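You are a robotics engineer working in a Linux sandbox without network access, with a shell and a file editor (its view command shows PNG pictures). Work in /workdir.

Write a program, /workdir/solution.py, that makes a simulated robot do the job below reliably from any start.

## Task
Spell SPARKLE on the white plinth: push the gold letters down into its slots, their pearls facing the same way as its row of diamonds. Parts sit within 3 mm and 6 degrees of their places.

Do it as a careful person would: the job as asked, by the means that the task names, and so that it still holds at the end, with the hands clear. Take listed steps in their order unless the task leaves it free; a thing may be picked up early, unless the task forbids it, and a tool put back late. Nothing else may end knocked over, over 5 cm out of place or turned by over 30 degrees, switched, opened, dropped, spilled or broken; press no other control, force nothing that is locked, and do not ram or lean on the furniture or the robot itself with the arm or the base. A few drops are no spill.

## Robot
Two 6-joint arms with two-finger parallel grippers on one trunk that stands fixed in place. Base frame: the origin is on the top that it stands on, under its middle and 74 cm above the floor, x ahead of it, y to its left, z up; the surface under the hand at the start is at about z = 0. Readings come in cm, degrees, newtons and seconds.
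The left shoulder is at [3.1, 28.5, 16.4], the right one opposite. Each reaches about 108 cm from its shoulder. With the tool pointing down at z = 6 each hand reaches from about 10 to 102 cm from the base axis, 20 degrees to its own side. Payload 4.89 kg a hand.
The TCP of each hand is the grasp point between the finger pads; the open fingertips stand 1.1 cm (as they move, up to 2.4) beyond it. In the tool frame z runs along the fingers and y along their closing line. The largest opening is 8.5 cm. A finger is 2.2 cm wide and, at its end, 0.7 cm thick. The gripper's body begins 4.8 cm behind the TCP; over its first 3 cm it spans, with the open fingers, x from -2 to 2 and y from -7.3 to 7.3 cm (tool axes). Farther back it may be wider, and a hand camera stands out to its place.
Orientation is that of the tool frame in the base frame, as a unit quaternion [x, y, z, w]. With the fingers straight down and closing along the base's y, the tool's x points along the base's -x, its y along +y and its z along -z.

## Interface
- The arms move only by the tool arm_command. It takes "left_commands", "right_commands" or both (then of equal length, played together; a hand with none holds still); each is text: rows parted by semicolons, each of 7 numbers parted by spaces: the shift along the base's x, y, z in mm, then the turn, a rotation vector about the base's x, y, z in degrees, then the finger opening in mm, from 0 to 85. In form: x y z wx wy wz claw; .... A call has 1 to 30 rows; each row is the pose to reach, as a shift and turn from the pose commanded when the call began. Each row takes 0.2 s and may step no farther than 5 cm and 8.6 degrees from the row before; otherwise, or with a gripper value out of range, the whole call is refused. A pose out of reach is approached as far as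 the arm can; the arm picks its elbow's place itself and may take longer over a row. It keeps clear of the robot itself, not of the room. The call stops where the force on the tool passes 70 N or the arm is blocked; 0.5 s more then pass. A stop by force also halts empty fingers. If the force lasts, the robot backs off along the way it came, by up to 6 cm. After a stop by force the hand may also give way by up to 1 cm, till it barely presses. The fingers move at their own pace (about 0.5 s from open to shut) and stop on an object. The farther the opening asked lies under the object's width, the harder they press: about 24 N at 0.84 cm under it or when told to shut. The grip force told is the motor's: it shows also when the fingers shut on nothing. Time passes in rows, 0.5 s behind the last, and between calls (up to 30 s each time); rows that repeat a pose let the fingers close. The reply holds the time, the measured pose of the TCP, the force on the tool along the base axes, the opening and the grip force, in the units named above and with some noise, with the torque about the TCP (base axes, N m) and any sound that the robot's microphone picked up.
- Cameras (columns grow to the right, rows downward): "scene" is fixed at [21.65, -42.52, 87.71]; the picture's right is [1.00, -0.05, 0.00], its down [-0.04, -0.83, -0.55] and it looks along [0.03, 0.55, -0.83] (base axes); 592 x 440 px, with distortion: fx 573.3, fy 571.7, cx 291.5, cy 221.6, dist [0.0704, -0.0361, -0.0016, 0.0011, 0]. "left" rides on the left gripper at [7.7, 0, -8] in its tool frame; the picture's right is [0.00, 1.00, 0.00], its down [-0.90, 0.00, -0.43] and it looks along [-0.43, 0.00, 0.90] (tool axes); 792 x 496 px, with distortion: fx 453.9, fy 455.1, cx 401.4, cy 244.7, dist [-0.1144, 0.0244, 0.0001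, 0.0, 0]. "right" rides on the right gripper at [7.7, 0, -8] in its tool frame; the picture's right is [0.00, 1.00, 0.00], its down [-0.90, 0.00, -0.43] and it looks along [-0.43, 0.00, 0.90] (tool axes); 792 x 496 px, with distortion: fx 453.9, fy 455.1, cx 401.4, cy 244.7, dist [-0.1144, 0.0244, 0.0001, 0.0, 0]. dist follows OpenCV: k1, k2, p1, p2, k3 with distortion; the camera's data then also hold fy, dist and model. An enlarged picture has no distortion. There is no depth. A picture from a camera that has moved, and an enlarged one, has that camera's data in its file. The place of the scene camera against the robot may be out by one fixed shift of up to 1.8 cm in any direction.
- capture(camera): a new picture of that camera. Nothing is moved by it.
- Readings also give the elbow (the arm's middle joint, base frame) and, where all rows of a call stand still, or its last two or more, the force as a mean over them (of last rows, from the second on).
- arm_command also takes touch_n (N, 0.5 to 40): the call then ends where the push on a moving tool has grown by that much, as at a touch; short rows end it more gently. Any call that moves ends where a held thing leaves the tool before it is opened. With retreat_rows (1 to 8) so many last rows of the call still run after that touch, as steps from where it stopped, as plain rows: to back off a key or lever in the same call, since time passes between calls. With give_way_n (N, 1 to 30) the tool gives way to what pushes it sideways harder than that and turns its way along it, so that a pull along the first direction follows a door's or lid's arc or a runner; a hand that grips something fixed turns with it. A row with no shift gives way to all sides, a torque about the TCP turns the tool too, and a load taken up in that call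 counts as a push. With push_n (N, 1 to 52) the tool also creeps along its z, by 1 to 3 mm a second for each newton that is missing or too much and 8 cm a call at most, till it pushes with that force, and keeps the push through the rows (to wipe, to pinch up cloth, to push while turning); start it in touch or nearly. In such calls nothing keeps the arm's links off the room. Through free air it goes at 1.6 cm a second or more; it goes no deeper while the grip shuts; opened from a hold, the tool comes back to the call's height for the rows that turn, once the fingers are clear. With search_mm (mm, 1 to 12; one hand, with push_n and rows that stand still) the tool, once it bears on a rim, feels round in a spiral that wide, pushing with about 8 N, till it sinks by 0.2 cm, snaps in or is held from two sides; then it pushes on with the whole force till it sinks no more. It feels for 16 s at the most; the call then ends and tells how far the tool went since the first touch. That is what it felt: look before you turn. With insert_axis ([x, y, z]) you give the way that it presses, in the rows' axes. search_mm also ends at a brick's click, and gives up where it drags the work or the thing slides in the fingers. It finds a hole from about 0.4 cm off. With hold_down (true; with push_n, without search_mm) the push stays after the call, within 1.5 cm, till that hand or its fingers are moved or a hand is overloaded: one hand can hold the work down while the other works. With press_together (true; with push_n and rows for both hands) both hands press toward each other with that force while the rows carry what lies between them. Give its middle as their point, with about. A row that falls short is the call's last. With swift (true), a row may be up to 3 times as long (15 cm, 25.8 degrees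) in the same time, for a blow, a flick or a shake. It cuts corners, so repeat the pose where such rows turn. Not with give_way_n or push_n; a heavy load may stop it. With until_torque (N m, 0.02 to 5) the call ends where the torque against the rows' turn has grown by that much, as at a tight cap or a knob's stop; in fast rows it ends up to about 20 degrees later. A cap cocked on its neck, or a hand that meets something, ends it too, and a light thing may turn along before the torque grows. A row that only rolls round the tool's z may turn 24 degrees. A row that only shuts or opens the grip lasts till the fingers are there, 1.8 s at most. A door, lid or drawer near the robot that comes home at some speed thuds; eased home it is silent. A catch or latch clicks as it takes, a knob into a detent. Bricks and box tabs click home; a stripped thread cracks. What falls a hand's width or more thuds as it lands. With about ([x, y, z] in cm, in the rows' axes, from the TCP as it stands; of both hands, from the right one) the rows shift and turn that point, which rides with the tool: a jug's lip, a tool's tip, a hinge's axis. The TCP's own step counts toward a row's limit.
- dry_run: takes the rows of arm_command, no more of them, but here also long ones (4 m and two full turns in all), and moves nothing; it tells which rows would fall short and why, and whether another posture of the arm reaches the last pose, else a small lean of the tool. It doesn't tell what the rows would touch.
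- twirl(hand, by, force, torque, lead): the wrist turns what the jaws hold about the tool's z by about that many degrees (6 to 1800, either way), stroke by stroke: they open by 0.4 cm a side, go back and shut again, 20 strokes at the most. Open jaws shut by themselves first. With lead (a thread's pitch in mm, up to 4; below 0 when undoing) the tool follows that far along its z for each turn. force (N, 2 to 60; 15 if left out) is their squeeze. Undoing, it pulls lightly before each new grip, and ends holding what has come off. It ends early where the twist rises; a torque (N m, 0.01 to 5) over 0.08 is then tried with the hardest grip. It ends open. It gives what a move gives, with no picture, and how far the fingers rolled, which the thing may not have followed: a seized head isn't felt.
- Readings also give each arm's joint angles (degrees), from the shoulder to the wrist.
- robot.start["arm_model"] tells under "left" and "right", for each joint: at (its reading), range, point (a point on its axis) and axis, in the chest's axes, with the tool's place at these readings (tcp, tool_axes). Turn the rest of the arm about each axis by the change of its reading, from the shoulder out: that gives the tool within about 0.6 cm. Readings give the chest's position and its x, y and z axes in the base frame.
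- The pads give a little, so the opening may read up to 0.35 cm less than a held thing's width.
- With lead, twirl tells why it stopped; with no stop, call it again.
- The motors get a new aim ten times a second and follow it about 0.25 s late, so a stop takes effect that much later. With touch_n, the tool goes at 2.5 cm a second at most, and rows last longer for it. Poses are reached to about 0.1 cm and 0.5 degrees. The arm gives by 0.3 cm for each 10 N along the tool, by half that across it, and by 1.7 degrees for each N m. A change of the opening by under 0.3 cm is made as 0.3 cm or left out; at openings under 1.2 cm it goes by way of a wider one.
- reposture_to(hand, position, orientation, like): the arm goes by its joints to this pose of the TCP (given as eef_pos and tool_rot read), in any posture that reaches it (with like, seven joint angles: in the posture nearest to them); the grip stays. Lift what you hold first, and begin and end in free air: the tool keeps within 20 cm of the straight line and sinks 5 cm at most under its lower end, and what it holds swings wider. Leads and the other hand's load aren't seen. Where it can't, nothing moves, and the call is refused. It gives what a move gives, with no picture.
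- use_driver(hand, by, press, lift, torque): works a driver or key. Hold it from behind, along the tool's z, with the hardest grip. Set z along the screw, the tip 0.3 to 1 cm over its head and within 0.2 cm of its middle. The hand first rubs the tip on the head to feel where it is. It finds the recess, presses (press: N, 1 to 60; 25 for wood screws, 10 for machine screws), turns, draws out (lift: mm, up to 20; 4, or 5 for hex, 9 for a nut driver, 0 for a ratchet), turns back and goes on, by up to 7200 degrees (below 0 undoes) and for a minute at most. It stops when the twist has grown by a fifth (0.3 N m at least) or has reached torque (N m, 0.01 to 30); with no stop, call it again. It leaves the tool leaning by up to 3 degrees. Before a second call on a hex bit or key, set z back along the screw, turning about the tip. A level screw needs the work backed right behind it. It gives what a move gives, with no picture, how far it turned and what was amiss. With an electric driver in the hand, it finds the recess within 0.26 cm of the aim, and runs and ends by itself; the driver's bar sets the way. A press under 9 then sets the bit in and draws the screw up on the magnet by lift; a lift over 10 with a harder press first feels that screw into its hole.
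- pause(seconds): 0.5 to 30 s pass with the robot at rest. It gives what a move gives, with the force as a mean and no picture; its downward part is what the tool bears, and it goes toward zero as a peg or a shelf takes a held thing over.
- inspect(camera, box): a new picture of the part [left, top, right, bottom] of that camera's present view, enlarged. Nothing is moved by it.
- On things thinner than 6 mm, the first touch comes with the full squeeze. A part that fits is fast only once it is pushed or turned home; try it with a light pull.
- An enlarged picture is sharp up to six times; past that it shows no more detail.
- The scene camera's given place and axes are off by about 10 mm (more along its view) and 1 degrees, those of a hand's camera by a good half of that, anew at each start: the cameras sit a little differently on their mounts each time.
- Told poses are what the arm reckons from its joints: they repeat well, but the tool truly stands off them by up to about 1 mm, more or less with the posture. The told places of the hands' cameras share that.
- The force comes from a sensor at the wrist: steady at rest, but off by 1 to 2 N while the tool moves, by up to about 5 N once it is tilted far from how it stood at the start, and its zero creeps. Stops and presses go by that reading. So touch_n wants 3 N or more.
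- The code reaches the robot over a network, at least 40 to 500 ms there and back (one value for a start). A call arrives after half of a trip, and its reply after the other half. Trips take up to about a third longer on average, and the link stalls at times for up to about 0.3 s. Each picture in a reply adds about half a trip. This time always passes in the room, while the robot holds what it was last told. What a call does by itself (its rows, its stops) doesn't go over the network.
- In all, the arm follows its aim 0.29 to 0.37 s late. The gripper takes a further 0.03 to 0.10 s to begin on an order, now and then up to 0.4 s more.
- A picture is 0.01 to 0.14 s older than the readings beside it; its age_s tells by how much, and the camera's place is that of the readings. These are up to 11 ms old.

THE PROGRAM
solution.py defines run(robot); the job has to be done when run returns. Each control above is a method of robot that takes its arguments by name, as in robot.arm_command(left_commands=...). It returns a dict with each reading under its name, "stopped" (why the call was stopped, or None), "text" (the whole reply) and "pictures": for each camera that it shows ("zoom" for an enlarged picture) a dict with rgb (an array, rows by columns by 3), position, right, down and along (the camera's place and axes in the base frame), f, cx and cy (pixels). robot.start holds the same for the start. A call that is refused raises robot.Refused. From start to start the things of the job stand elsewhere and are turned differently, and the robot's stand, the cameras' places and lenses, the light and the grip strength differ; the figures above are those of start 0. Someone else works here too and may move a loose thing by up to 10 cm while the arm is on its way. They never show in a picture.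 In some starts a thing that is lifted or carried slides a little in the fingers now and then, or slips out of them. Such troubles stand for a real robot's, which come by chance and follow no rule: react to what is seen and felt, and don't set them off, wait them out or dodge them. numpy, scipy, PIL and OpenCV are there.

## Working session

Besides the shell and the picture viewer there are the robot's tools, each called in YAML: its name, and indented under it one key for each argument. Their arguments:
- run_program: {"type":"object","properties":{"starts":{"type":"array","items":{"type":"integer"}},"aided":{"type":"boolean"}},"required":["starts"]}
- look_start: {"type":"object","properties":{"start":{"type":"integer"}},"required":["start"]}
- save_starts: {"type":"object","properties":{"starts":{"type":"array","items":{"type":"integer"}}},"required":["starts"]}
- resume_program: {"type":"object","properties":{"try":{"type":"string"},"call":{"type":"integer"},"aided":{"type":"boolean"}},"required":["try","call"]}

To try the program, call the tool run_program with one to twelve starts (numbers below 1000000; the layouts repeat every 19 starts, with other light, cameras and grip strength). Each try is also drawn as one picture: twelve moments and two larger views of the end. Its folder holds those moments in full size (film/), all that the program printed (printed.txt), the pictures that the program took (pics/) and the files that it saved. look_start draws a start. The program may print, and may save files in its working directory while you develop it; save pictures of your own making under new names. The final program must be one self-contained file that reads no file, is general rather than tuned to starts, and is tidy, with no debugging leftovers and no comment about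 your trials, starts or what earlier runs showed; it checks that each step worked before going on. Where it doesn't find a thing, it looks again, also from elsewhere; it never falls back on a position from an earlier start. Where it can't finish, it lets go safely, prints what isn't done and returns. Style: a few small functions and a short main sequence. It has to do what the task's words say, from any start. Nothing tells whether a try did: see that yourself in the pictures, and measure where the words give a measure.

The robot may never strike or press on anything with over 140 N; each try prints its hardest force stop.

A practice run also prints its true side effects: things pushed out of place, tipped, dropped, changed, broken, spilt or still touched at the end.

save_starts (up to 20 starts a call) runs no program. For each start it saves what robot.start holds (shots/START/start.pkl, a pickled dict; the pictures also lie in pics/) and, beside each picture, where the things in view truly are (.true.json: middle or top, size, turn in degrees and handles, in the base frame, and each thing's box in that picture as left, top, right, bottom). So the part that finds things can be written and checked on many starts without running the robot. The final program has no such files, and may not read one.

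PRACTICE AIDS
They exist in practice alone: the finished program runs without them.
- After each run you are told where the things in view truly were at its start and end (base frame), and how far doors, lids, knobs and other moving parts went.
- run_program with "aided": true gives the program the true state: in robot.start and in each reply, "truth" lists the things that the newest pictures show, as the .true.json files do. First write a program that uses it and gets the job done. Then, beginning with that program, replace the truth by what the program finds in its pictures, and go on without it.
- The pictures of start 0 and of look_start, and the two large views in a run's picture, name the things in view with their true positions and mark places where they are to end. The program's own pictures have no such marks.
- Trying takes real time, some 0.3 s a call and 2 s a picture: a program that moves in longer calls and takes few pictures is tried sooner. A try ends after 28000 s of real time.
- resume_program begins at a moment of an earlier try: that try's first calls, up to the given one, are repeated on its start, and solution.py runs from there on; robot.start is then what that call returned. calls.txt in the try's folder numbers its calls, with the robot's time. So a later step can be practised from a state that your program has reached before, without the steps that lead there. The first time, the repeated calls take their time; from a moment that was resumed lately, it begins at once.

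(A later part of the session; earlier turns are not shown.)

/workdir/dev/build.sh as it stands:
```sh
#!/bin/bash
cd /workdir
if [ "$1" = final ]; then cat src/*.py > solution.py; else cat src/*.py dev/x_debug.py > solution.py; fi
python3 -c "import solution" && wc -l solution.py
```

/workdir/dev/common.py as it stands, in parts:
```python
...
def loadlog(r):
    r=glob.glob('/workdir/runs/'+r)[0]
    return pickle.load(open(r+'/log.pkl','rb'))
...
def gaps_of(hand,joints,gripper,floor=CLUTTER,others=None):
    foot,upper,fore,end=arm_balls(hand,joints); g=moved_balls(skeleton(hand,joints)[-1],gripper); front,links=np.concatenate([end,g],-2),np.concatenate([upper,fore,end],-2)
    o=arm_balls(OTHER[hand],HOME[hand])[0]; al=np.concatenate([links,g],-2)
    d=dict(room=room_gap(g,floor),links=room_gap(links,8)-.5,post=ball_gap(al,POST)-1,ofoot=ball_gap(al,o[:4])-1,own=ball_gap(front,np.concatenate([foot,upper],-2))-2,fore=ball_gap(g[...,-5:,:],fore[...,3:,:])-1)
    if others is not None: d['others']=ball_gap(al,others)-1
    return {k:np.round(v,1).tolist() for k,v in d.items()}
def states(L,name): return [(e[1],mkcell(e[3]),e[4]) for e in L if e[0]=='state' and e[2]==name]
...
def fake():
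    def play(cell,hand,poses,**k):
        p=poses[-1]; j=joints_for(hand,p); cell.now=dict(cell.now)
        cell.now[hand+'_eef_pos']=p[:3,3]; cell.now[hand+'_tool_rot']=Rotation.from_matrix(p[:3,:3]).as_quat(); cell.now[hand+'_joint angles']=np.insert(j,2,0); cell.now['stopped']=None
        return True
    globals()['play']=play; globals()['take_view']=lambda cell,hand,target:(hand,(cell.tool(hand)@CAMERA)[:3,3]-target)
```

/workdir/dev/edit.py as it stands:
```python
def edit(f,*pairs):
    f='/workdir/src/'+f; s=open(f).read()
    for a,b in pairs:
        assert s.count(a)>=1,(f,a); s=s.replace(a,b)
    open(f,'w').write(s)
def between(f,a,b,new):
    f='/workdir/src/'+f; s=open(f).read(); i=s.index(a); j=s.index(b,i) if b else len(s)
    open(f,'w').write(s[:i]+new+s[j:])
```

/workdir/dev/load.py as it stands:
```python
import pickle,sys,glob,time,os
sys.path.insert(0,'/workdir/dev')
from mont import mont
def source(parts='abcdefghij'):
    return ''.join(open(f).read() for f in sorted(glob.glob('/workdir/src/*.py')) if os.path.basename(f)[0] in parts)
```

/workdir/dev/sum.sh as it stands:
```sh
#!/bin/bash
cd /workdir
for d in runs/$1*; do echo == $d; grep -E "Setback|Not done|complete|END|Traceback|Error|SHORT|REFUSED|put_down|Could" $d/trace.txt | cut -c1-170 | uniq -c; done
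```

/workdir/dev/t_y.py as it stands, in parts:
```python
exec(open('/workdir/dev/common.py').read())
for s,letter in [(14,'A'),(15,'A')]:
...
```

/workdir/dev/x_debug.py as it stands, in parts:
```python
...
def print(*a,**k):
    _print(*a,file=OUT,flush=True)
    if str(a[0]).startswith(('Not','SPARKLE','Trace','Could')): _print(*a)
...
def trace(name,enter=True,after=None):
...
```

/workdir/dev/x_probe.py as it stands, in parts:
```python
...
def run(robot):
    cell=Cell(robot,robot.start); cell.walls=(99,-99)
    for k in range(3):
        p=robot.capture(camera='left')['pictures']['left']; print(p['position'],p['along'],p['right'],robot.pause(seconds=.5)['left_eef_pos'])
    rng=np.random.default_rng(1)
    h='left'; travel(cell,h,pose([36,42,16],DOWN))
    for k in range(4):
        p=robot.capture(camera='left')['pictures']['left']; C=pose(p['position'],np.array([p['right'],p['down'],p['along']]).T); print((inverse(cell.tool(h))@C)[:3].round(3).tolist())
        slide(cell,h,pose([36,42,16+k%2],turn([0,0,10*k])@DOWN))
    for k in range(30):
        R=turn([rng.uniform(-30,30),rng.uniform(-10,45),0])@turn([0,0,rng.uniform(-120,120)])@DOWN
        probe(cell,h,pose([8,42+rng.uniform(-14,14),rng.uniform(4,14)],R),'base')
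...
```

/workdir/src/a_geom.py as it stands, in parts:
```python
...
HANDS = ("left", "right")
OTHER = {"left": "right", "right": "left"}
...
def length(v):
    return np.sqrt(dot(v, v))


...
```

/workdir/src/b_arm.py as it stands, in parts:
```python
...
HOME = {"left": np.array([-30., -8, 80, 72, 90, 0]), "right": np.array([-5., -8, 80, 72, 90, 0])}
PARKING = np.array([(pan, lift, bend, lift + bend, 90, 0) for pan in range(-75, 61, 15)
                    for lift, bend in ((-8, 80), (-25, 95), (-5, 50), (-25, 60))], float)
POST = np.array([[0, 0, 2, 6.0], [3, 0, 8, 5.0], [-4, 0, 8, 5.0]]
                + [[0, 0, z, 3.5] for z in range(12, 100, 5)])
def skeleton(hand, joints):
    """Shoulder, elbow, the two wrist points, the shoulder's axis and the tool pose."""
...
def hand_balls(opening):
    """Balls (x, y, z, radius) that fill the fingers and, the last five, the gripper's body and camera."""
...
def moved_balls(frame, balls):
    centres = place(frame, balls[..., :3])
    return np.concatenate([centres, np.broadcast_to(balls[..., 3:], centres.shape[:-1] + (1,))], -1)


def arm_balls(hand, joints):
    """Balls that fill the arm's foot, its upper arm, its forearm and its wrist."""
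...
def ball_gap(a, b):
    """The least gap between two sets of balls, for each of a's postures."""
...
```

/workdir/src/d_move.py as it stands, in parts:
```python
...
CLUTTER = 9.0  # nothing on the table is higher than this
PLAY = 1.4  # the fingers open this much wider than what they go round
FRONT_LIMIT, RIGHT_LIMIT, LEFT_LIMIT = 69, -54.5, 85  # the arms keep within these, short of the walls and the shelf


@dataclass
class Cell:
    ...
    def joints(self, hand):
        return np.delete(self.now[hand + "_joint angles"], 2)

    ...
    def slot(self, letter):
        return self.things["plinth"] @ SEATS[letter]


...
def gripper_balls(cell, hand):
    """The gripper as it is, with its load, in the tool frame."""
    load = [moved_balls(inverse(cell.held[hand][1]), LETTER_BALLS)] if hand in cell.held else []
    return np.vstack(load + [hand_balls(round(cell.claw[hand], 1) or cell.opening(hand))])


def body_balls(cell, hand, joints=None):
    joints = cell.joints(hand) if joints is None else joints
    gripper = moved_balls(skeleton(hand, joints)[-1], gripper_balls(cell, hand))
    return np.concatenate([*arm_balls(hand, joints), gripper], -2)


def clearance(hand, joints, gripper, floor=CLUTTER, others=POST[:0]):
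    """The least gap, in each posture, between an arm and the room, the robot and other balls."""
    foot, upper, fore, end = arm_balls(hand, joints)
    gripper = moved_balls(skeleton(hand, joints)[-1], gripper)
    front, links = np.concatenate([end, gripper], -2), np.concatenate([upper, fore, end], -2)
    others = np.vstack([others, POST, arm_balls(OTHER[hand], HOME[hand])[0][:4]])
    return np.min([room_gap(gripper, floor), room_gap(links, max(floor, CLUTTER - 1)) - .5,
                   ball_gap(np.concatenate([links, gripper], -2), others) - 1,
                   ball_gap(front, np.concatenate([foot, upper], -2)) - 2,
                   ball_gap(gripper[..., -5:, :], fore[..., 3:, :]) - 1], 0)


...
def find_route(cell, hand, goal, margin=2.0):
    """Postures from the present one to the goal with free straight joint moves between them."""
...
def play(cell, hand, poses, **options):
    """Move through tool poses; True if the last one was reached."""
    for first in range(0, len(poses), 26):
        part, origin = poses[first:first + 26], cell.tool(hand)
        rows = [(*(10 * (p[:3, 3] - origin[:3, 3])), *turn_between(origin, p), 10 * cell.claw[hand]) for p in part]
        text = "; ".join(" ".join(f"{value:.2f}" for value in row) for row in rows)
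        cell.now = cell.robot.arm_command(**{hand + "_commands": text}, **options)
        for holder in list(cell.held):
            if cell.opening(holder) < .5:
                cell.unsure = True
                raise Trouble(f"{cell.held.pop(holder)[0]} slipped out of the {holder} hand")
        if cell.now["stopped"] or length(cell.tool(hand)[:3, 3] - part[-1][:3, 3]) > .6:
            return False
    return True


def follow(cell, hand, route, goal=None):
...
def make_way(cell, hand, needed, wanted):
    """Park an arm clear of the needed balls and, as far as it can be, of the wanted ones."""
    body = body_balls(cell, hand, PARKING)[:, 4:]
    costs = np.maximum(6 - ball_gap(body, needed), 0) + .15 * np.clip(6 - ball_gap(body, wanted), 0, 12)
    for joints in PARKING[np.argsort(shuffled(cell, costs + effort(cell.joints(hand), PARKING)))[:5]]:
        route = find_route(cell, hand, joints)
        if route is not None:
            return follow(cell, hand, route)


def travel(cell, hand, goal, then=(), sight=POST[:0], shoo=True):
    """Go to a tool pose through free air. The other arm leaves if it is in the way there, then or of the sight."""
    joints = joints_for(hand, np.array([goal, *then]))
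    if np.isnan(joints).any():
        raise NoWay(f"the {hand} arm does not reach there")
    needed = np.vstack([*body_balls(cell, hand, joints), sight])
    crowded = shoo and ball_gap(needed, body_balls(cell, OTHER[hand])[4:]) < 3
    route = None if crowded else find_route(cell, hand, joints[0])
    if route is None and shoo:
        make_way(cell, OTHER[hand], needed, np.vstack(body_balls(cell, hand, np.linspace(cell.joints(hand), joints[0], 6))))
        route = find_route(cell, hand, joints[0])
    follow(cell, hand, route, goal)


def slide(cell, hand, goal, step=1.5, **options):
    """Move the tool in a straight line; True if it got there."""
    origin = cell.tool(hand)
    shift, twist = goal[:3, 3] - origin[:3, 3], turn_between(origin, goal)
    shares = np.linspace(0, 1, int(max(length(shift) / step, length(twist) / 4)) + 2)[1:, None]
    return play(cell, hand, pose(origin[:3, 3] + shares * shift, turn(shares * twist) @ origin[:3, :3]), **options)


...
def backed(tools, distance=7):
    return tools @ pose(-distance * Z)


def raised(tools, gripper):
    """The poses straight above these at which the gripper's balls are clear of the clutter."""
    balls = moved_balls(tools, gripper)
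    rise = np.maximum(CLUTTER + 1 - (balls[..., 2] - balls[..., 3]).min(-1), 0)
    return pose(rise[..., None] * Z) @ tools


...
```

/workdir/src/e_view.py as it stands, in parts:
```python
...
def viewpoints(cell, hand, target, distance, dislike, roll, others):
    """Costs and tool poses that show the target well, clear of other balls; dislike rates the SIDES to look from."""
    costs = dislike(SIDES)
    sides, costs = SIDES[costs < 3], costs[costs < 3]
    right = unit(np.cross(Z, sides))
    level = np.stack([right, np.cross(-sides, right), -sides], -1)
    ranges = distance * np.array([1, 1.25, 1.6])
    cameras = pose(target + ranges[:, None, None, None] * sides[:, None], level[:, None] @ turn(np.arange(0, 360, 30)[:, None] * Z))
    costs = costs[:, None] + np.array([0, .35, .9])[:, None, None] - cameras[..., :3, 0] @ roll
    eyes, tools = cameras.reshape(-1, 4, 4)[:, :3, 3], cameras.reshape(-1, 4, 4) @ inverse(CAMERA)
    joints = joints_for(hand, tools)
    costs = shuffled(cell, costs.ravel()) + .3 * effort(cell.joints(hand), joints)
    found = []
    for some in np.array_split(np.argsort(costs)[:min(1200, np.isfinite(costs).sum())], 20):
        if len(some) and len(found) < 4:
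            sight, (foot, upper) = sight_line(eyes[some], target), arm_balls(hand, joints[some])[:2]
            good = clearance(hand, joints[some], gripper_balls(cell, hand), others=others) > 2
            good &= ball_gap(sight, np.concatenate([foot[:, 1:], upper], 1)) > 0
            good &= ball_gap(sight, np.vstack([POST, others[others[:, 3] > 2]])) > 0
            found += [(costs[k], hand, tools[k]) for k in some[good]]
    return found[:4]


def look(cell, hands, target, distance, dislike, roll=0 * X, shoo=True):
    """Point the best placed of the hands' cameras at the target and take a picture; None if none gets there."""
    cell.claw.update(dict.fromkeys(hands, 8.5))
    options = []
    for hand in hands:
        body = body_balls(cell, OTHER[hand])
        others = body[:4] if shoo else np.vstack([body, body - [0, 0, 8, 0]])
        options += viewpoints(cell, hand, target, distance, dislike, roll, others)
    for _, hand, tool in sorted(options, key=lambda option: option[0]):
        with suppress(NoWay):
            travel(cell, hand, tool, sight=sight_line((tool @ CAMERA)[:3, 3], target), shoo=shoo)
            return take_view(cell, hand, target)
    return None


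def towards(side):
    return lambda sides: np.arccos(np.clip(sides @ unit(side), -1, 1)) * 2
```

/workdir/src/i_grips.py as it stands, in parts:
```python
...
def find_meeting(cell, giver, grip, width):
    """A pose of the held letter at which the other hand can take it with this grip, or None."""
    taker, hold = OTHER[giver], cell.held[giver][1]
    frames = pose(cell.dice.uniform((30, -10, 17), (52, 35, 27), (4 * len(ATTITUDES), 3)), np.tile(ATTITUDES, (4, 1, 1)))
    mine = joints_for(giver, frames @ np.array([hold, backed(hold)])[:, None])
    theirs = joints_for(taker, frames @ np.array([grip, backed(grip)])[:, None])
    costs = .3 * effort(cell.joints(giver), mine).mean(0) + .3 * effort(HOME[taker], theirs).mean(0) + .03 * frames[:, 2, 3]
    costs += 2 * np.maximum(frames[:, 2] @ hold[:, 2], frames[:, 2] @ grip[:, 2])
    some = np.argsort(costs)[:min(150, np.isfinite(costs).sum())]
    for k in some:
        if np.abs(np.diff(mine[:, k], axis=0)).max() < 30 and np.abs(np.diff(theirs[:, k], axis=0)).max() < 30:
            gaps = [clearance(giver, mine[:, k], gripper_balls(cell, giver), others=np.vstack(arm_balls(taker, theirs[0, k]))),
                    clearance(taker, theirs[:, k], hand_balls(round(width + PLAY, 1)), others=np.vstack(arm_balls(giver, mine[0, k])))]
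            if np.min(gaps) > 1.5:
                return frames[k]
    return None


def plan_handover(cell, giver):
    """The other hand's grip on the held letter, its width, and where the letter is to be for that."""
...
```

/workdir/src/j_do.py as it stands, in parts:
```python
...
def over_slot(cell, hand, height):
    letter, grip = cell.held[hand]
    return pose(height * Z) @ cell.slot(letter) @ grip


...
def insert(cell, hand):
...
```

```bash
cd /workdir/dev; cat > t_x.py <<'EOF'
exec(open('/workdir/dev/common.py').read())
import re
for f in sorted(glob.glob('/workdir/runs/01*/trace.txt')+glob.glob('/workdir/runs/0[01][09]*/printed.txt')):
    t=open(f).read()
    for m in re.finditer(r'SHORT.*?chest axes',t,re.S):
        b=m.group(0); J={h:np.delete(eval(re.search(h+r'_joint angles: (.*)',b)[1]),2) for h in HANDS}; O={h:eval(re.search(h+r'_opening: (.*)',b)[1]) for h in HANDS}
        w=re.search(r'(\w+) hand out of reach.*?: ([^;:]*);',b[b.index('left_eef'):].replace('(row 1: ','(row 1:: '))
        w=re.search(r'(\w+) hand out of reach.*row \d+: ([^;]*);',b)
        if not w: print(f[14:26],'?'); continue
        P={h:dict(zip(('foot','upper','fore','end','grip'),[*arm_balls(h,J[h]),moved_balls(skeleton(h,J[h])[-1],hand_balls(round(O[h],1)))])) for h in HANDS}
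        if 'other arm' in w[2]:
            g=sorted((round(float(ball_gap(a,c)),1),n,k) for n,a in P['left'].items() for k,c in P['right'].items())[:3]
            a,c=P['left'][g[0][1]],P['right'][g[0][2]]; D=cdist(a[:,:3],c[:,:3])-a[:,3:]-c[:,3]; i,j=np.unravel_index(D.argmin(),D.shape); g.append((i,j,a[i].round(),c[j].round()))
        else: g=gaps_of(w[1],J[w[1]],hand_balls(round(O[w[1]],1)))
        print(f[14:26],w[1],w[2][14:],g)
EOF
python3 t_x.py | uniq
```

```text
009_start3/p ?
010_start12/ left meet the robot's body {'room': 12.8, 'links': 7.4, 'post': 3.7, 'ofoot': 47.2, 'own': 17.9, 'fore': 7.5}
010_start2/p left meet the other arm [(3.8, 'fore', 'grip'), (4.3, 'upper', 'grip'), (9.5, 'fore', 'end'), (np.int64(2), np.int64(65), array([25., 21., 52.,  6.]), array([35., 22., 44.,  3.]))]
010_start7/p ?
011_start12/ right meet the other arm [(3.9, 'upper', 'grip'), (4.5, 'fore', 'grip'), (10.1, 'fore', 'end'), (np.int64(6), np.int64(65), array([ 7., 24., 52.,  6.]), array([17., 17., 50.,  3.]))]
011_start12/ right meet the other arm [(3.9, 'upper', 'grip'), (4.6, 'fore', 'grip'), (10.1, 'fore', 'end'), (np.int64(5), np.int64(65), array([ 8., 25., 47.,  6.]), array([17., 17., 50.,  3.]))]
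011_start12/ left meet the other arm [(3.9, 'upper', 'grip'), (4.6, 'fore', 'grip'), (10.1, 'fore', 'end'), (np.int64(5), np.int64(65), array([ 8., 25., 47.,  6.]), array([17., 17., 50.,  3.]))]
011_start14/ right meet the other arm [(4.5, 'fore', 'grip'), (5.0, 'upper', 'grip'), (8.0, 'fore', 'end'), (np.int64(2), np.int64(29), array([15., 23., 56.,  6.]), array([25., 18., 51.,  1.]))]
011_start2/t left meet the robot's body {'room': 3.5, 'links': 7.2, 'post': 3.9, 'ofoot': 41.8, 'own': 10.9, 'fore': 2.6}
```

```bash
cd /workdir/dev; cat > /tmp/e.py <<'EOF'
import sys; sys.path.insert(0,'/workdir/dev')
from edit import *
edit('d_move.py',
("FRONT_LIMIT, RIGHT_LIMIT, LEFT_LIMIT =","BERTH = 1.5  # the extra room that an arm's links want from the other arm\nFRONT_LIMIT, RIGHT_LIMIT, LEFT_LIMIT ="),
("short of the walls and the shelf\n","short of the walls and the shelf\nFIXED = {hand: np.vstack([POST, arm_balls(OTHER[hand], HOME[hand])[0][:4]]) for hand in HANDS}  # the post and the other foot\nNOTHING = np.array([[0, 0, -99, 0]])\n"),
('''def body_balls(cell, hand, joints=None):
''','''def link_balls(hand, joints):
    return np.concatenate(arm_balls(hand, joints), -2)[..., 4:, :] + [0, 0, 0, BERTH]


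def body_balls(cell, hand, joints=None):
    """All of an arm that moves, as the other arm has to keep clear of it."""
'''),
("np.concatenate([*arm_balls(hand, joints), gripper], -2)","np.concatenate([link_balls(hand, joints), gripper], -2)"),
("floor=CLUTTER, others=POST[:0]","floor=CLUTTER, others=NOTHING"),
("sight=POST[:0]","sight=NOTHING"),
("    others = np.vstack([others, POST, arm_balls(OTHER[hand], HOME[hand])[0][:4]])\n",""),
("ball_gap(np.concatenate([links, gripper], -2), others) - 1,","ball_gap(np.concatenate([links, gripper], -2), FIXED[hand]) - 1,\n                   ball_gap(links, others) - 1 - BERTH, ball_gap(gripper, others) - 1,"),
("body_balls(cell, hand, PARKING)[:, 4:]","body_balls(cell, hand, PARKING)"),
('''        for holder in list(cell.held):
''','''        stopped = cell.now["stopped"]
        if stopped and "left the tool" in stopped:
            cell.now = cell.robot.pause(seconds=1.5)
        for holder in list(cell.held):
'''),
('''if cell.now["stopped"] or length(''','''if stopped or length('''),
)
between('d_move.py','''    crowded = shoo and''','''def slide(''','''    if shoo:
        if ball_gap(needed, body_balls(cell, OTHER[hand])) > 2:
            with suppress(NoWay):
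                return follow(cell, hand, find_route(cell, hand, joints[0]), goal)
        make_way(cell, OTHER[hand], needed, np.vstack(body_balls(cell, hand, np.linspace(cell.joints(hand), joints[0], 6))))
    follow(cell, hand, find_route(cell, hand, joints[0]), goal)


''')
edit('d_move.py',('''        route = find_route(cell, hand, joints)
        if route is not None:
            return follow(cell, hand, route)
''','''        with suppress(NoWay):
            return follow(cell, hand, find_route(cell, hand, joints))
'''))
edit('e_view.py',("np.vstack([POST, others[others[:, 3] > 2]])","np.vstack([FIXED[hand], others[others[:, 3] > 2]])"),
("others = body[:4] if shoo else","others = NOTHING if shoo else"))
edit('i_grips.py',("others=np.vstack(arm_balls(taker, theirs[0, k]))","others=link_balls(taker, theirs[0, k])"),("others=np.vstack(arm_balls(giver, mine[0, k]))","others=link_balls(giver, mine[0, k])"))
EOF
python3 /tmp/e.py; sed -n '/^def make_way/,/^def slide/p' ../src/d_move.py
cat > t_x.py <<'EOF'
exec(open('/workdir/dev/common.py').read())
fake()
for r in ['011_start2','011_start12','011_start1','011_start14']:
    L=loadlog(r)
    for call,cell,args in states(L,'insert'):
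        hand=args[0]; cell.setbacks=0; letter = cell.held[hand][0]; slot = cell.slot(letter); t0=time.time()
        try:
            travel(cell, hand, raised(over_slot(cell, hand, 0), gripper_balls(cell, hand)), then=[over_slot(cell, hand, 0)])
            sides = [towards(side * slot[:3, 1] + .7 * Z) for side in (-1, 1)]
            view = look(cell, [OTHER[hand]], slot[:3, 3] + 5 * Z, 28, lambda ways: np.minimum(sides[0](ways), sides[1](ways)), shoo=False)
            print(r,call,letter,hand,view and (view[1]@slot[:3,:3]).round(0),'%.1f'%(time.time()-t0))
        except Trouble as e: print(r,call,letter,hand,e)
    for call,cell,args in states(L,'hand_over'):
        giver=args[0]; taker, (letter, hold) = OTHER[giver], cell.held[giver]; t0=time.time()
        try:
            grip, width, frame = plan_handover(cell, giver)
            travel(cell, giver, frame @ hold)
            cell.claw[taker] = width + PLAY
            travel(cell, taker, backed(frame @ grip), shoo=False); print(' H ok %.1f'%(time.time()-t0),end='')
        except Trouble as e: print(r,call,letter,giver,e)
    print()
EOF
python3 t_x.py
```

```text
def make_way(cell, hand, needed, wanted):
    """Park an arm clear of the needed balls and, as far as it can be, of the wanted ones."""
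    body = body_balls(cell, hand, PARKING)
    costs = np.maximum(6 - ball_gap(body, needed), 0) + .15 * np.clip(6 - ball_gap(body, wanted), 0, 12)
    for joints in PARKING[np.argsort(shuffled(cell, costs + effort(cell.joints(hand), PARKING)))[:5]]:
        with suppress(NoWay):
            return follow(cell, hand, find_route(cell, hand, joints))


def travel(cell, hand, goal, then=(), sight=NOTHING, shoo=True):
    """Go to a tool pose through free air. The other arm leaves if it is in the way there, then or of the sight."""
    joints = joints_for(hand, np.array([goal, *then]))
    if np.isnan(joints).any():
        raise NoWay(f"the {hand} arm does not reach there")
    needed = np.vstack([*body_balls(cell, hand, joints), sight])
    if shoo:
        if ball_gap(needed, body_balls(cell, OTHER[hand])) > 2:
            with suppress(NoWay):
                return follow(cell, hand, find_route(cell, hand, joints[0]), goal)
        make_way(cell, OTHER[hand], needed, np.vstack(body_balls(cell, hand, np.linspace(cell.joints(hand), joints[0], 6))))
    follow(cell, hand, find_route(cell, hand, joints[0]), goal)


def slide(cell, hand, goal, step=1.5, **options):
011_start2 98 S right [-11. -22.  14.] 1.0
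011_start2 136 P right [-11. -22.  14.] 1.1
011_start2 174 A right [11. 22. 14.] 0.7
011_start2 209 R left [ -3. -24.  14.] 0.2
011_start2 245 L left [ -3. -24.  14.] 0.1
011_start2 269 E left [ -3. -24.  14.] 0.0
011_start2 302 K right [ 3. 24. 14.] 0.1
 H ok 1.5 H ok 2.1 H ok 1.7 H ok 1.7 H ok 1.0 H ok 1.2
011_start12 101 S right [ -6. -23.  14.] 0.5
011_start12 141 P right [-14. -20.  14.] 0.9
011_start12 178 A right [ 6. 23. 14.] 0.4
011_start12 214 R left [  2. -24.  14.] 0.2
011_start12 238 K left [  2. -27.   9.] 0.1
011_start12 261 L right [ 6. 23. 14.] 0.4
011_start12 297 E right [-2. 24. 14.] 0.2
 H ok 0.9 H ok 1.1 H ok 0.9 H ok 1.3 H ok 3.0
011_start1 78 S right [-8. 23. 14.] 1.2
011_start1 111 P right [-8. 23. 14.] 0.9
011_start1 147 R left [ -1. -24.  14.] 0.4
011_start1 182 K right [11. 28. 17.] 0.3
011_start1 208 L left [ -1. -30.  17.] 0.2
011_start1 242 E right [ 1. 24. 14.] 0.2
011_start1 276 A right [ 0. 20. 20.] 0.5
 H ok 1.0 H ok 1.3 H ok 1.1 H ok 0.6 H ok 0.5
011_start14 81 S right [-22. -11.  14.] 0.4
011_start14 115 R right [-7. 23. 14.] 0.1
011_start14 190 K right [-7. 23. 14.] 0.4
011_start14 227 L left [ 1. 24. 14.] 0.3
011_start14 262 E right [ -1. -24.  14.] 1.7
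011_start14 299 P right [ 1. 24. 14.] 0.6
011_start14 385 A left [ 1. 24. 14.] 0.2
 H ok 1.4 H ok 1.1 H ok 1.0 H ok 0.7 H ok 1.4 H ok 1.2 H ok 1.4 H ok 0.7
```

```bash
cd /workdir; dev/build.sh
```

```text
1669 solution.py
```

run_program:
  starts: [3,5,6,8,9,10,11,13,15,16,17,18]
  aided: true

```text
start 3: the simulator could not run this start; take another

start 5: the program ran to its end; ended at 1111 s after 365 calls; force stops 0; side effects: none; picture: runs/015_start5/film.png
truly, at the start (base frame, cm): white plinth middle [23.1, 22.5, 1.4], turned -171.0 degrees; gold s-shaped letter middle [31.5, -10.3, 4.4], turned -90.0 degrees; gold p-shaped letter middle [22.5, -11.9, 4.4], turned -90.0 degrees; gold a-shaped letter middle [35.7, 61.1, 0.7], turned 62.0 degrees; gold r-shaped letter middle [18.2, 1.4, 3.6], turned 28.0 degrees; gold k-shaped letter middle [30.6, 67.7, 0.7], turned 163.0 degrees; gold l-shaped letter middle [40.1, -3.8, 0.7], turned 44.0 degrees; gold e-shaped letter middle [19.1, 66.2, 2.1], turned -90.0 degrees; letter stand middle [27.0, -7.5, 1.0], turned -90.0 degrees
truly, at the end (base frame, cm): white plinth middle [23.1, 22.5, 1.4], turned -171.0 degrees; gold s-shaped letter middle [37.8, 24.9, 5.2], turned -171.0 degrees; gold p-shaped letter middle [33.0, 24.1, 5.2], turned -171.0 degrees; gold a-shaped letter middle [28.0, 23.3, 5.2], turned -172.0 degrees; gold r-shaped letter middle [23.0, 22.5, 5.2], turned -171.0 degrees; gold k-shaped letter middle [18.1, 21.7, 5.2], turned -171.0 degrees; gold l-shaped letter middle [13.2, 20.8, 5.2], turned -170.0 degrees; gold e-shaped letter middle [8.2, 20.0, 5.2], turned -171.0 degrees
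SPARKLE stands complete.

start 6: the program ran to its end; ended at 832 s after 303 calls; force stops 0; side effects: none; picture: runs/015_start6/film.png
truly, at the start (base frame, cm): white plinth middle [34.4, 18.8, 1.4], turned 132.0 degrees; gold s-shaped letter middle [36.5, -15.3, 4.4], turned -90.0 degrees; gold p-shaped letter middle [18.3, -22.5, 0.6], turned 102.0 degrees; gold a-shaped letter middle [27.5, 49.3, 4.4], turned -90.0 degrees; gold r-shaped letter middle [39.0, -23.1, 1.7], turned -114.0 degrees; gold k-shaped letter middle [36.5, 50.9, 4.4], turned -90.0 degrees; gold l-shaped letter middle [27.5, -9.7, 4.4], turned -90.0 degrees; gold e-shaped letter middle [36.5, 43.7, 4.4], turned -90.0 degrees; gold t-shaped letter middle [27.5, 42.1, 4.4], turned -90.0 degrees; letter stand middle [32.0, 46.5, 1.0], turned -90.0 degrees; letter stand middle [32.0, -12.5, 1.0], turned -90.0 degrees
truly, at the end (base frame, cm): white plinth middle [34.4, 18.8, 1.4], turned 132.0 degrees; gold s-shaped letter middle [44.4, 7.6, 5.2], turned 131.0 degrees; gold p-shaped letter middle [41.0, 11.3, 5.2], turned 131.0 degrees; gold a-shaped letter middle [37.7, 15.0, 5.2], turned 132.0 degrees; gold r-shaped letter middle [34.4, 18.8, 5.2], turned 131.0 degrees; gold k-shaped letter middle [31.1, 22.5, 5.2], turned 131.0 degrees; gold l-shaped letter middle [27.8, 26.3, 5.2], turned 131.0 degrees; gold e-shaped letter middle [24.5, 30.0, 5.2], turned 131.0 degrees
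SPARKLE stands complete.

start 8: the program ran to its end; ended at 859 s after 296 calls; force stops 0; side effects: none; picture: runs/015_start8/film.png
truly, at the start (base frame, cm): white plinth middle [24.9, 15.2, 1.4], turned -137.0 degrees; gold s-shaped letter middle [43.1, -31.5, 0.7], turned 2.0 degrees; gold p-shaped letter middle [29.3, -3.3, 0.6], turned 2.0 degrees; gold a-shaped letter middle [27.3, 43.7, 4.4], turned -83.0 degrees; gold r-shaped letter middle [37.0, -3.6, 0.6], turned -42.0 degrees; gold k-shaped letter middle [31.6, 54.1, 0.6], turned 16.0 degrees; gold l-shaped letter middle [27.5, -14.7, 4.4], turned -90.0 degrees; gold e-shaped letter middle [37.0, 39.3, 4.4], turned -83.0 degrees; letter stand middle [32.0, -17.5, 1.0], turned -90.0 degrees; gold t-shaped letter middle [28.2, 36.6, 4.4], turned -83.0 degrees; letter stand middle [32.2, 41.5, 1.0], turned -83.0 degrees
truly, at the end (base frame, cm): white plinth middle [24.9, 15.2, 1.4], turned -137.0 degrees; gold s-shaped letter middle [35.9, 25.3, 5.2], turned -137.0 degrees; gold p-shaped letter middle [32.2, 22.0, 5.2], turned -137.0 degrees; gold a-shaped letter middle [28.5, 18.6, 5.2], turned -138.0 degrees; gold r-shaped letter middle [24.9, 15.2, 5.2], turned -137.0 degrees; gold k-shaped letter middle [21.2, 11.8, 5.2], turned -138.0 degrees; gold l-shaped letter middle [17.5, 8.4, 5.2], turned -137.0 degrees; gold e-shaped letter middle [13.9, 5.0, 5.2], turned -137.0 degrees
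SPARKLE stands complete.

start 9: the program ran to its end; ended at 819 s after 318 calls; force stops 0; side effects: sg s is still touched; picture: runs/015_start9/film.png
truly, at the start (base frame, cm): white plinth middle [29.6, 24.0, 1.4], turned -33.0 degrees; gold s-shaped letter middle [46.2, -8.6, 0.7], turned 83.0 degrees; gold p-shaped letter middle [28.7, -22.0, 0.7], turned 4.0 degrees; gold a-shaped letter middle [27.4, 54.2, 4.4], turned -92.0 degrees; gold r-shaped letter middle [20.2, -4.4, 0.7], turned -93.0 degrees; gold k-shaped letter middle [33.7, 60.9, 2.1], turned 172.0 degrees; gold l-shaped letter middle [27.5, -4.7, 4.4], turned -90.0 degrees; gold e-shaped letter middle [36.2, 48.3, 4.4], turned -92.0 degrees; letter stand middle [32.0, -7.5, 1.0], turned -90.0 degrees; gold t-shaped letter middle [27.2, 47.0, 4.4], turned -92.0 degrees; letter stand middle [31.8, 51.3, 1.0], turned -92.0 degrees
truly, at the end (base frame, cm): white plinth middle [30.3, 24.2, 1.4], turned -34.0 degrees; gold s-shaped letter middle [18.0, 32.7, 5.2], turned -35.0 degrees; gold p-shaped letter middle [22.0, 29.9, 5.2], turned -34.0 degrees; gold a-shaped letter middle [26.2, 27.1, 5.2], turned -34.0 degrees; gold r-shaped letter middle [30.3, 24.3, 5.2], turned -35.0 degrees; gold k-shaped letter middle [33.7, 60.9, 2.1], turned 172.0 degrees; gold l-shaped letter middle [38.5, 18.6, 5.2], turned -35.0 degrees; gold e-shaped letter middle [38.6, 32.8, 0.6], turned -1.0 degrees; gold t-shaped letter middle [27.1, 47.0, 4.4], turned -92.0 degrees; letter stand middle [31.7, 51.3, 1.0], turned -92.0 degrees; letter stand middle [31.8, -7.5, 1.0], turned -89.0 degrees
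Could not park the arms: the left arm stopped on its way
Not done: ['K', 'E']

start 10: the program ran to its end; ended at 1010 s after 391 calls; force stops 0; side effects: none; picture: runs/015_start10/film.png
truly, at the start (base frame, cm): white plinth middle [26.9, 16.9, 1.4], turned 78.0 degrees; gold s-shaped letter middle [35.4, -25.5, 0.7], turned -42.0 degrees; gold p-shaped letter middle [43.7, -17.9, 2.1], turned -173.0 degrees; gold a-shaped letter middle [35.2, 55.4, 3.6], turned 8.0 degrees; gold r-shaped letter middle [46.8, -12.7, 0.7], turned 92.0 degrees; gold k-shaped letter middle [39.2, 33.5, 0.6], turned 174.0 degrees; gold l-shaped letter middle [26.7, -9.6, 4.4], turned -90.0 degrees; gold e-shaped letter middle [46.5, 42.7, 0.7], turned 66.0 degrees; letter stand middle [31.2, -12.4, 1.0], turned -90.0 degrees
truly, at the end (base frame, cm): white plinth middle [26.9, 16.9, 1.4], turned 78.0 degrees; gold s-shaped letter middle [23.8, 2.2, 5.2], turned 78.0 degrees; gold p-shaped letter middle [24.9, 7.1, 5.2], turned 79.0 degrees; gold a-shaped letter middle [25.9, 12.0, 5.2], turned 79.0 degrees; gold r-shaped letter middle [26.9, 16.9, 5.2], turned 78.0 degrees; gold k-shaped letter middle [27.9, 21.7, 5.2], turned 79.0 degrees; gold l-shaped letter middle [28.9, 26.7, 5.2], turned 79.0 degrees; gold e-shaped letter middle [30.0, 31.5, 5.2], turned 77.0 degrees
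SPARKLE stands complete.

start 11: the program ran to its end; ended at 1183 s after 419 calls; force stops 0; side effects: none; picture: runs/015_start11/film.png
truly, at the start (base frame, cm): white plinth middle [25.5, 22.8, 1.4], turned 40.0 degrees; gold s-shaped letter middle [36.5, -10.3, 4.4], turned -90.0 degrees; gold p-shaped letter middle [27.5, -11.9, 4.4], turned -90.0 degrees; gold a-shaped letter middle [17.4, 50.5, 0.6], turned 134.0 degrees; gold r-shaped letter middle [47.6, -4.8, 0.7], turned 104.0 degrees; gold k-shaped letter middle [36.5, 55.9, 4.4], turned -90.0 degrees; gold l-shaped letter middle [44.7, -16.0, 0.7], turned 53.0 degrees; gold e-shaped letter middle [49.5, 59.3, 0.6], turned -50.0 degrees; letter stand middle [32.0, -7.5, 1.0], turned -90.0 degrees; gold t-shaped letter middle [27.5, 47.1, 4.4], turned -90.0 degrees; letter stand middle [32.0, 51.5, 1.0], turned -90.0 degrees
truly, at the end (base frame, cm): white plinth middle [25.5, 22.8, 1.4], turned 40.0 degrees; gold s-shaped letter middle [13.9, 13.2, 5.2], turned 40.0 degrees; gold p-shaped letter middle [17.7, 16.4, 5.2], turned 40.0 degrees; gold a-shaped letter middle [21.6, 19.6, 5.2], turned 41.0 degrees; gold r-shaped letter middle [25.4, 22.8, 5.2], turned 39.0 degrees; gold k-shaped letter middle [29.3, 26.0, 5.2], turned 40.0 degrees; gold l-shaped letter middle [33.2, 29.2, 5.2], turned 41.0 degrees; gold e-shaped letter middle [37.0, 32.4, 5.2], turned 40.0 degrees; gold t-shaped letter middle [27.5, 47.1, 4.4], turned -90.0 degrees; letter stand middle [31.9, 51.5, 1.0], turned -90.0 degrees; letter stand middle [32.0, -7.5, 1.0], turned -90.0 degrees
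SPARKLE stands complete.

start 13: the program ran to its end; ended at 859 s after 303 calls; force stops 0; side effects: none; picture: runs/015_start13/film.png
truly, at the start (base frame, cm): white plinth middle [29.2, 13.7, 1.4], turned 23.0 degrees; gold s-shaped letter middle [21.8, -1.0, 0.7], turned 171.0 degrees; gold p-shaped letter middle [31.6, -25.0, 0.7], turned -13.0 degrees; gold a-shaped letter middle [46.1, 43.8, 0.6], turned -91.0 degrees; gold r-shaped letter middle [26.8, -1.7, 1.6], turned 0.0 degrees; gold k-shaped letter middle [36.8, 51.4, 4.4], turned -95.0 degrees; gold l-shaped letter middle [27.5, -9.8, 4.4], turned -90.0 degrees; gold e-shaped letter middle [36.1, 44.2, 4.4], turned -95.0 degrees; letter stand middle [32.0, -12.5, 1.0], turned -90.0 degrees
truly, at the end (base frame, cm): white plinth middle [29.2, 13.7, 1.4], turned 23.0 degrees; gold s-shaped letter middle [15.3, 8.0, 5.2], turned 23.0 degrees; gold p-shaped letter middle [19.9, 9.9, 5.2], turned 23.0 degrees; gold a-shaped letter middle [24.6, 11.8, 5.2], turned 23.0 degrees; gold r-shaped letter middle [29.2, 13.7, 5.2], turned 22.0 degrees; gold k-shaped letter middle [33.8, 15.6, 5.2], turned 22.0 degrees; gold l-shaped letter middle [38.3, 17.6, 5.2], turned 23.0 degrees; gold e-shaped letter middle [43.1, 19.4, 5.2], turned 22.0 degrees
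SPARKLE stands complete.

start 15: the program ran to its end; ended at 789 s after 265 calls; force stops 0; side effects: sg p is still touched; picture: runs/015_start15/film.png
truly, at the start (base frame, cm): white plinth middle [20.4, 27.9, 1.4], turned -9.0 degrees; gold s-shaped letter middle [31.5, -10.3, 4.4], turned -90.0 degrees; gold p-shaped letter middle [22.4, 4.0, 0.7], turned 165.0 degrees; gold a-shaped letter middle [18.1, 37.9, 0.7], turned -27.0 degrees; gold r-shaped letter middle [31.5, -3.1, 4.4], turned -90.0 degrees; gold k-shaped letter middle [36.3, 65.3, 0.7], turned 141.0 degrees; gold l-shaped letter middle [22.5, -4.7, 4.4], turned -90.0 degrees; gold e-shaped letter middle [40.9, 47.8, 2.1], turned -179.0 degrees; letter stand middle [27.0, 51.5, 1.0], turned -90.0 degrees; gold t-shaped letter middle [22.5, 47.1, 4.4], turned -90.0 degrees; letter stand middle [27.0, -7.5, 1.0], turned -90.0 degrees
truly, at the end (base frame, cm): white plinth middle [20.6, 27.9, 1.4], turned -9.0 degrees; gold s-shaped letter middle [45.9, 14.5, 2.0], turned -179.0 degrees; gold p-shaped letter middle [10.8, 29.5, 5.2], turned -9.0 degrees; gold a-shaped letter middle [18.1, 37.9, 0.7], turned -27.0 degrees; gold r-shaped letter middle [20.6, 27.9, 5.2], turned -9.0 degrees; gold k-shaped letter middle [36.3, 65.3, 0.7], turned 141.0 degrees; gold l-shaped letter middle [22.5, -4.7, 4.4], turned -90.0 degrees; gold e-shaped letter middle [40.9, 47.8, 2.1], turned -179.0 degrees; gold t-shaped letter middle [22.5, 47.1, 4.4], turned -90.0 degrees; letter stand middle [27.0, 51.5, 1.0], turned -90.0 degrees
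Could not park the arms: the left arm stopped on its way
Not done: ['S', 'A', 'K', 'L', 'E']

start 16: the simulator could not run this start; take another

start 17: the program ran to its end; ended at 542 s after 180 calls; force stops 0; side effects: sg s is still touched; picture: runs/015_start17/film.png
truly, at the start (base frame, cm): white plinth middle [27.6, 25.4, 1.4], turned -17.0 degrees; gold s-shaped letter middle [36.1, -16.3, 3.6], turned -113.0 degrees; gold p-shaped letter middle [22.5, -11.9, 4.4], turned -90.0 degrees; gold a-shaped letter middle [22.6, 54.7, 4.4], turned -97.0 degrees; gold r-shaped letter middle [31.5, -3.1, 4.4], turned -90.0 degrees; gold k-shaped letter middle [31.8, 55.2, 4.4], turned -97.0 degrees; gold e-shaped letter middle [30.9, 48.1, 4.4], turned -97.0 degrees; letter stand middle [27.0, -7.5, 1.0], turned -90.0 degrees
truly, at the end (base frame, cm): white plinth middle [28.1, 25.4, 1.4], turned -17.0 degrees; gold s-shaped letter middle [13.9, 29.9, 5.2], turned -17.0 degrees; gold p-shaped letter middle [18.5, 28.3, 5.2], turned -17.0 degrees; gold a-shaped letter middle [22.6, 54.7, 4.4], turned -97.0 degrees; gold r-shaped letter middle [28.1, 25.4, 5.2], turned -17.0 degrees; gold k-shaped letter middle [31.8, 55.2, 4.4], turned -97.0 degrees; gold l-shaped letter middle [13.5, -9.7, 0.6], turned 89.0 degrees; gold e-shaped letter middle [30.9, 48.1, 4.4], turned -97.0 degrees; gold t-shaped letter middle [21.7, 47.6, 4.4], turned -97.0 degrees; letter stand middle [26.8, 51.4, 1.0], turned -97.0 degrees
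Could not park the arms: the left arm stopped on its way
Not done: ['A', 'K', 'L', 'E']

start 18: the simulator could not run this start; take another
```

```bash
cd /workdir; ls runs | grep 015; dev/sum.sh 015; for r in 9 15 17; do echo; grep -m1 -B14 -A8 "stopped on its way" runs/015_start$r/trace.txt | cut -c1-330; done
```

```text
015_start10
015_start11
015_start13
015_start15
015_start16
015_start17
015_start18
015_start3
015_start5
015_start6
015_start8
015_start9
== runs/015_start10
      1 Setback: the right hand did not get a proper grip on R
      1 Setback: E slipped out of the left hand
      1 SPARKLE stands complete.
      1  391 1009.9  END cpu 165
== runs/015_start11
      1 Setback: A slipped out of the left hand
      1 Setback: no letter lay within the fingers' reach
      1 SPARKLE stands complete.
      1  419 1182.6  END cpu 221
== runs/015_start13
      1 SPARKLE stands complete.
      1  303  858.7  END cpu 152
== runs/015_start15
      7 Setback: the right arm has no free way
      1  100  315.3  > put_down right
      1 Setback: P slipped out of the left hand
     12 Setback: the left arm stopped on its way
      1 Could not park the arms: the left arm stopped on its way
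      1 Not done: ['S', 'A', 'K', 'L', 'E']
      1  265  789.3  END cpu 180
== runs/015_start16
== runs/015_start17
      1  143  441.1   SHORT P([13.24, 18.2, 16.55] r[-106.1, 67.4, -56.0]) t: 441.1
     20 Setback: the left arm stopped on its way
      1 Could not park the arms: the left arm stopped on its way
      1 Not done: ['A', 'K', 'L', 'E']
      1  180  541.7  END cpu 151
== runs/015_start18
== runs/015_start3
== runs/015_start5
      2 Setback: A has shifted in the left hand
      1 Setback: L slipped out of the left hand
      1 SPARKLE stands complete.
      1  365 1111.2  END cpu 163
== runs/015_start6
      1 Setback: R is not where it was
      1 Setback: the left arm has no free way
      1 SPARKLE stands complete.
      1  303  831.4  END cpu 155
== runs/015_start8
      1 SPARKLE stands complete.
      1  296  859.2  END cpu 157
== runs/015_start9
     15 Setback: the left arm stopped on its way
      1 Setback: E slipped out of the left hand
      4 Setback: the left arm stopped on its way
      1 Could not park the arms: the left arm stopped on its way
      1 Not done: ['K', 'E']
      1  318  818.6  END cpu 152

 140  385.3    > measure_hold right [2]
 140  385.3       fit P share 0.91 moved 0.05 0.2
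 140  385.3      held P at [21.59, 29.4, 7.4] yaw -33.4 tilt 0 | true [21.3, 29.5, 7.4] -34.0 0 grip P([-1.15, -0.2, 5.22] r[-179.9, 0.3, -0.7]) open 1.2
 142  392.1    STOP stopped in row 17 (right hand): the force on the tool changed by as much as was asked; the commanded pose now lies on the row's line, as far along as the tool got [[-4.2, -0.3, -0.6], [0.0, -0.4, 1.1]]
 142  392.1   > sight_slot right (left)
 144  392.1       fit plinth share 0.91 moved 0.01 0.0
 144  392.1      fit plinth share 0.75 moved 0.26 0.3
 144  392.1    > measure_hold right [2]
 144  392.1       fit P share 0.91 moved 0.02 0.7
 144  392.1      held P at [21.56, 29.36, 5.26] yaw -34.0 tilt 1 | true [21.2, 29.5, 5.2] -34.0 0 grip P([-1.2, -0.22, 5.21] r[-179.9, -0.1, -1.7]) open 1.2
 146  398.0  > fetch
 146  398.0     plan A (0.71 left P([-0.0, -0.1, 4.31] r[0.0, 180.0, 0.0]) 1.20) cpu 0.9
 146  398.0   > pick A left P([-0.0, -0.1, 4.31] r[0.0, 180.0, 0.0]) 1.20
 149  415.5     STOP stopped in row 20 (left hand): the arm was blocked (upper arm on something outside); the commanded pose is now the measured one [[-0.4, -0.9, 0.1], [-0.1, 0.1, -0.2]]
Setback: the left arm stopped on its way
 149  415.5  > fetch
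 149  415.5     plan A (0.73 left P([-0.0, -0.1, 4.31] r[180.0, 0.0, 0.0]) 1.20) cpu 0.4
 149  415.5   > pick A left P([-0.0, -0.1, 4.31] r[180.0, 0.0, 0.0]) 1.20
 150  417.7     STOP stopped in row 3 (left hand): the arm was blocked (upper arm on something outside); the commanded pose is now the measured one [[0.1, -0.1, 0.6], [0.0, 0.0, 0.0]]
Setback: the left arm stopped on its way
 150  417.7  > fetch
 150  417.7     plan A (0.76 left P([-0.0, -0.1, 4.31] r[180.0, 0.0, 0.0]) 1.20) cpu 0.5
 150  417.7   > pick A left P([-0.0, -0.1, 4.31] r[180.0, 0.0, 0.0]) 1.20

 245  736.8      held R at [20.39, 27.6, 7.38] yaw -9.6 tilt 0 | true [20.5, 27.9, 7.3] -9.0 2 grip P([-0.53, 0.18, 4.83] r[-0.1, -178.3, 0.3]) open 1.2
 247  743.8    STOP stopped in row 16 (right hand): the force on the tool changed by as much as was asked; the commanded pose now lies on the row's line, as far along as the tool got [[0.6, -0.6, 0.5], [0.6, -0.6, 1.5]]
 247  743.8   > sight_slot right (left)
 249  743.8       fit plinth share 0.91 moved 0.00 0.0
 249  743.8      fit plinth share 0.82 moved 0.27 0.1
 249  743.8    > measure_hold right [2]
 249  743.8       fit R share 0.93 moved 0.02 0.3
 249  743.8      held R at [20.37, 27.66, 5.41] yaw -9.1 tilt 0 | true [20.5, 27.9, 5.3] -9.0 2 grip P([-0.49, 0.16, 4.81] r[0.1, -178.0, 0.2]) open 1.2
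 251  749.8  > fetch
 251  749.8     plan S (3.05 left P([2.41, -0.1, 1.9] r[127.3, 0.0, -127.3]) 1.20) cpu 0.5
 251  749.8     plan A (6.02 left P([0.02, 1.61, 2.33] r[84.2, -20.7, -33.7]) 7.21) cpu 0.2
 251  749.8     plan K (1.78 left P([-0.0, 1.95, 0.52] r[83.7, 83.7, -58.6]) 4.40) cpu 0.9
 251  749.8   > pick K left P([-0.0, 1.95, 0.52] r[83.7, 83.7, -58.6]) 4.40
 253  762.2     STOP stopped in row 18 (left hand): the arm was blocked (upper arm on something outside); the commanded pose is now the measured one [[-0.4, 0.3, 1.0], [-0.3, -0.2, 0.7]]
Setback: the left arm stopped on its way
 253  762.2  > fetch
 253  762.2     plan S (3.06 left P([0.93, -0.1, 1.28] r[109.6, -0.0, -142.8]) 1.35) cpu 0.6
 253  762.2     plan A (5.95 left P([0.02, 1.61, 2.33] r[84.2, -20.7, -33.7]) 7.21) cpu 0.2
 253  762.2     plan K (1.73 left P([-0.0, 1.95, 0.52] r[83.7, 83.7, -58.6]) 4.40) cpu 0.4
 253  762.2   > pick K left P([-0.0, 1.95, 0.52] r[83.7, 83.7, -58.6]) 4.40
 254  765.0     STOP stopped in row 2 (left hand): the arm was blocked (upper arm on something outside); the commanded pose is now the measured one [[-0.2, 0.3, 0.8], [0.0, -0.6, 0.4]]
Setback: the left arm stopped on its way
 254  765.0  > fetch

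 152  462.5       fit R share 0.88 moved 0.06 0.4
 152  462.5      held R at [27.15, 25.21, 7.43] yaw -16.5 tilt 1 | true [27.7, 25.3, 7.5] -17.0 0 grip P([-0.23, 0.19, 5.06] r[179.5, -0.6, -0.9]) open 1.2
 154  470.8    STOP stopped in row 17 (right hand): the force on the tool changed by as much as was asked; the commanded pose now lies on the row's line, as far along as the tool got [[-2.1, 2.5, 0.6], [-0.5, 1.2, 0.9]]
 154  470.8   > sight_slot right (left)
 156  470.8       fit plinth share 0.94 moved 0.00 0.0
 156  470.8      fit plinth share 0.65 moved 0.36 0.1
 156  470.8    > measure_hold right [2]
 156  470.8       fit R share 0.86 moved 0.07 0.6
 156  470.8      held R at [27.1, 25.2, 5.15] yaw -16.5 tilt 1 | true [27.6, 25.4, 5.2] -17.0 1 grip P([-0.25, 0.18, 5.12] r[179.9, -0.6, -0.3]) open 1.2
 158  476.9  > fetch
 158  476.9     plan A (3.81 left P([-0.51, -0.1, 3.99] r[173.9, 0.0, 46.6]) 1.20) cpu 0.3
 158  476.9     plan K (0.47 left P([-0.7, -0.1, 4.31] r[0.0, 180.0, 0.0]) 1.20) cpu 1.2
 158  476.9   > pick K left P([-0.7, -0.1, 4.31] r[0.0, 180.0, 0.0]) 1.20
 160  490.0     STOP stopped in row 23 (left hand): the arm was blocked (upper arm on something outside); the commanded pose is now the measured one [[0.1, 1.2, 0.8], [0.3, 1.3, 0.2]]
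Setback: the left arm stopped on its way
 160  490.0  > fetch
 160  490.0     plan A (3.81 left P([-0.51, -0.1, 3.99] r[173.9, 0.0, 46.6]) 1.20) cpu 0.3
 160  490.0     plan K (0.54 left P([-0.0, -0.1, 3.61] r[0.0, 180.0, 0.0]) 1.20) cpu 0.6
 160  490.0   > pick K left P([-0.0, -0.1, 3.61] r[0.0, 180.0, 0.0]) 1.20
 161  492.8     STOP stopped in row 2 (left hand): the arm was blocked (upper arm on something outside); the commanded pose is now the measured one [[-0.3, 1.2, 0.9], [0.1, 1.8, 0.1]]
Setback: the left arm stopped on its way
 161  492.8  > fetch
 161  492.8     plan A (3.88 left P([-0.51, -0.1, 3.99] r[173.9, 0.0, 46.6]) 1.20) cpu 0.3
```

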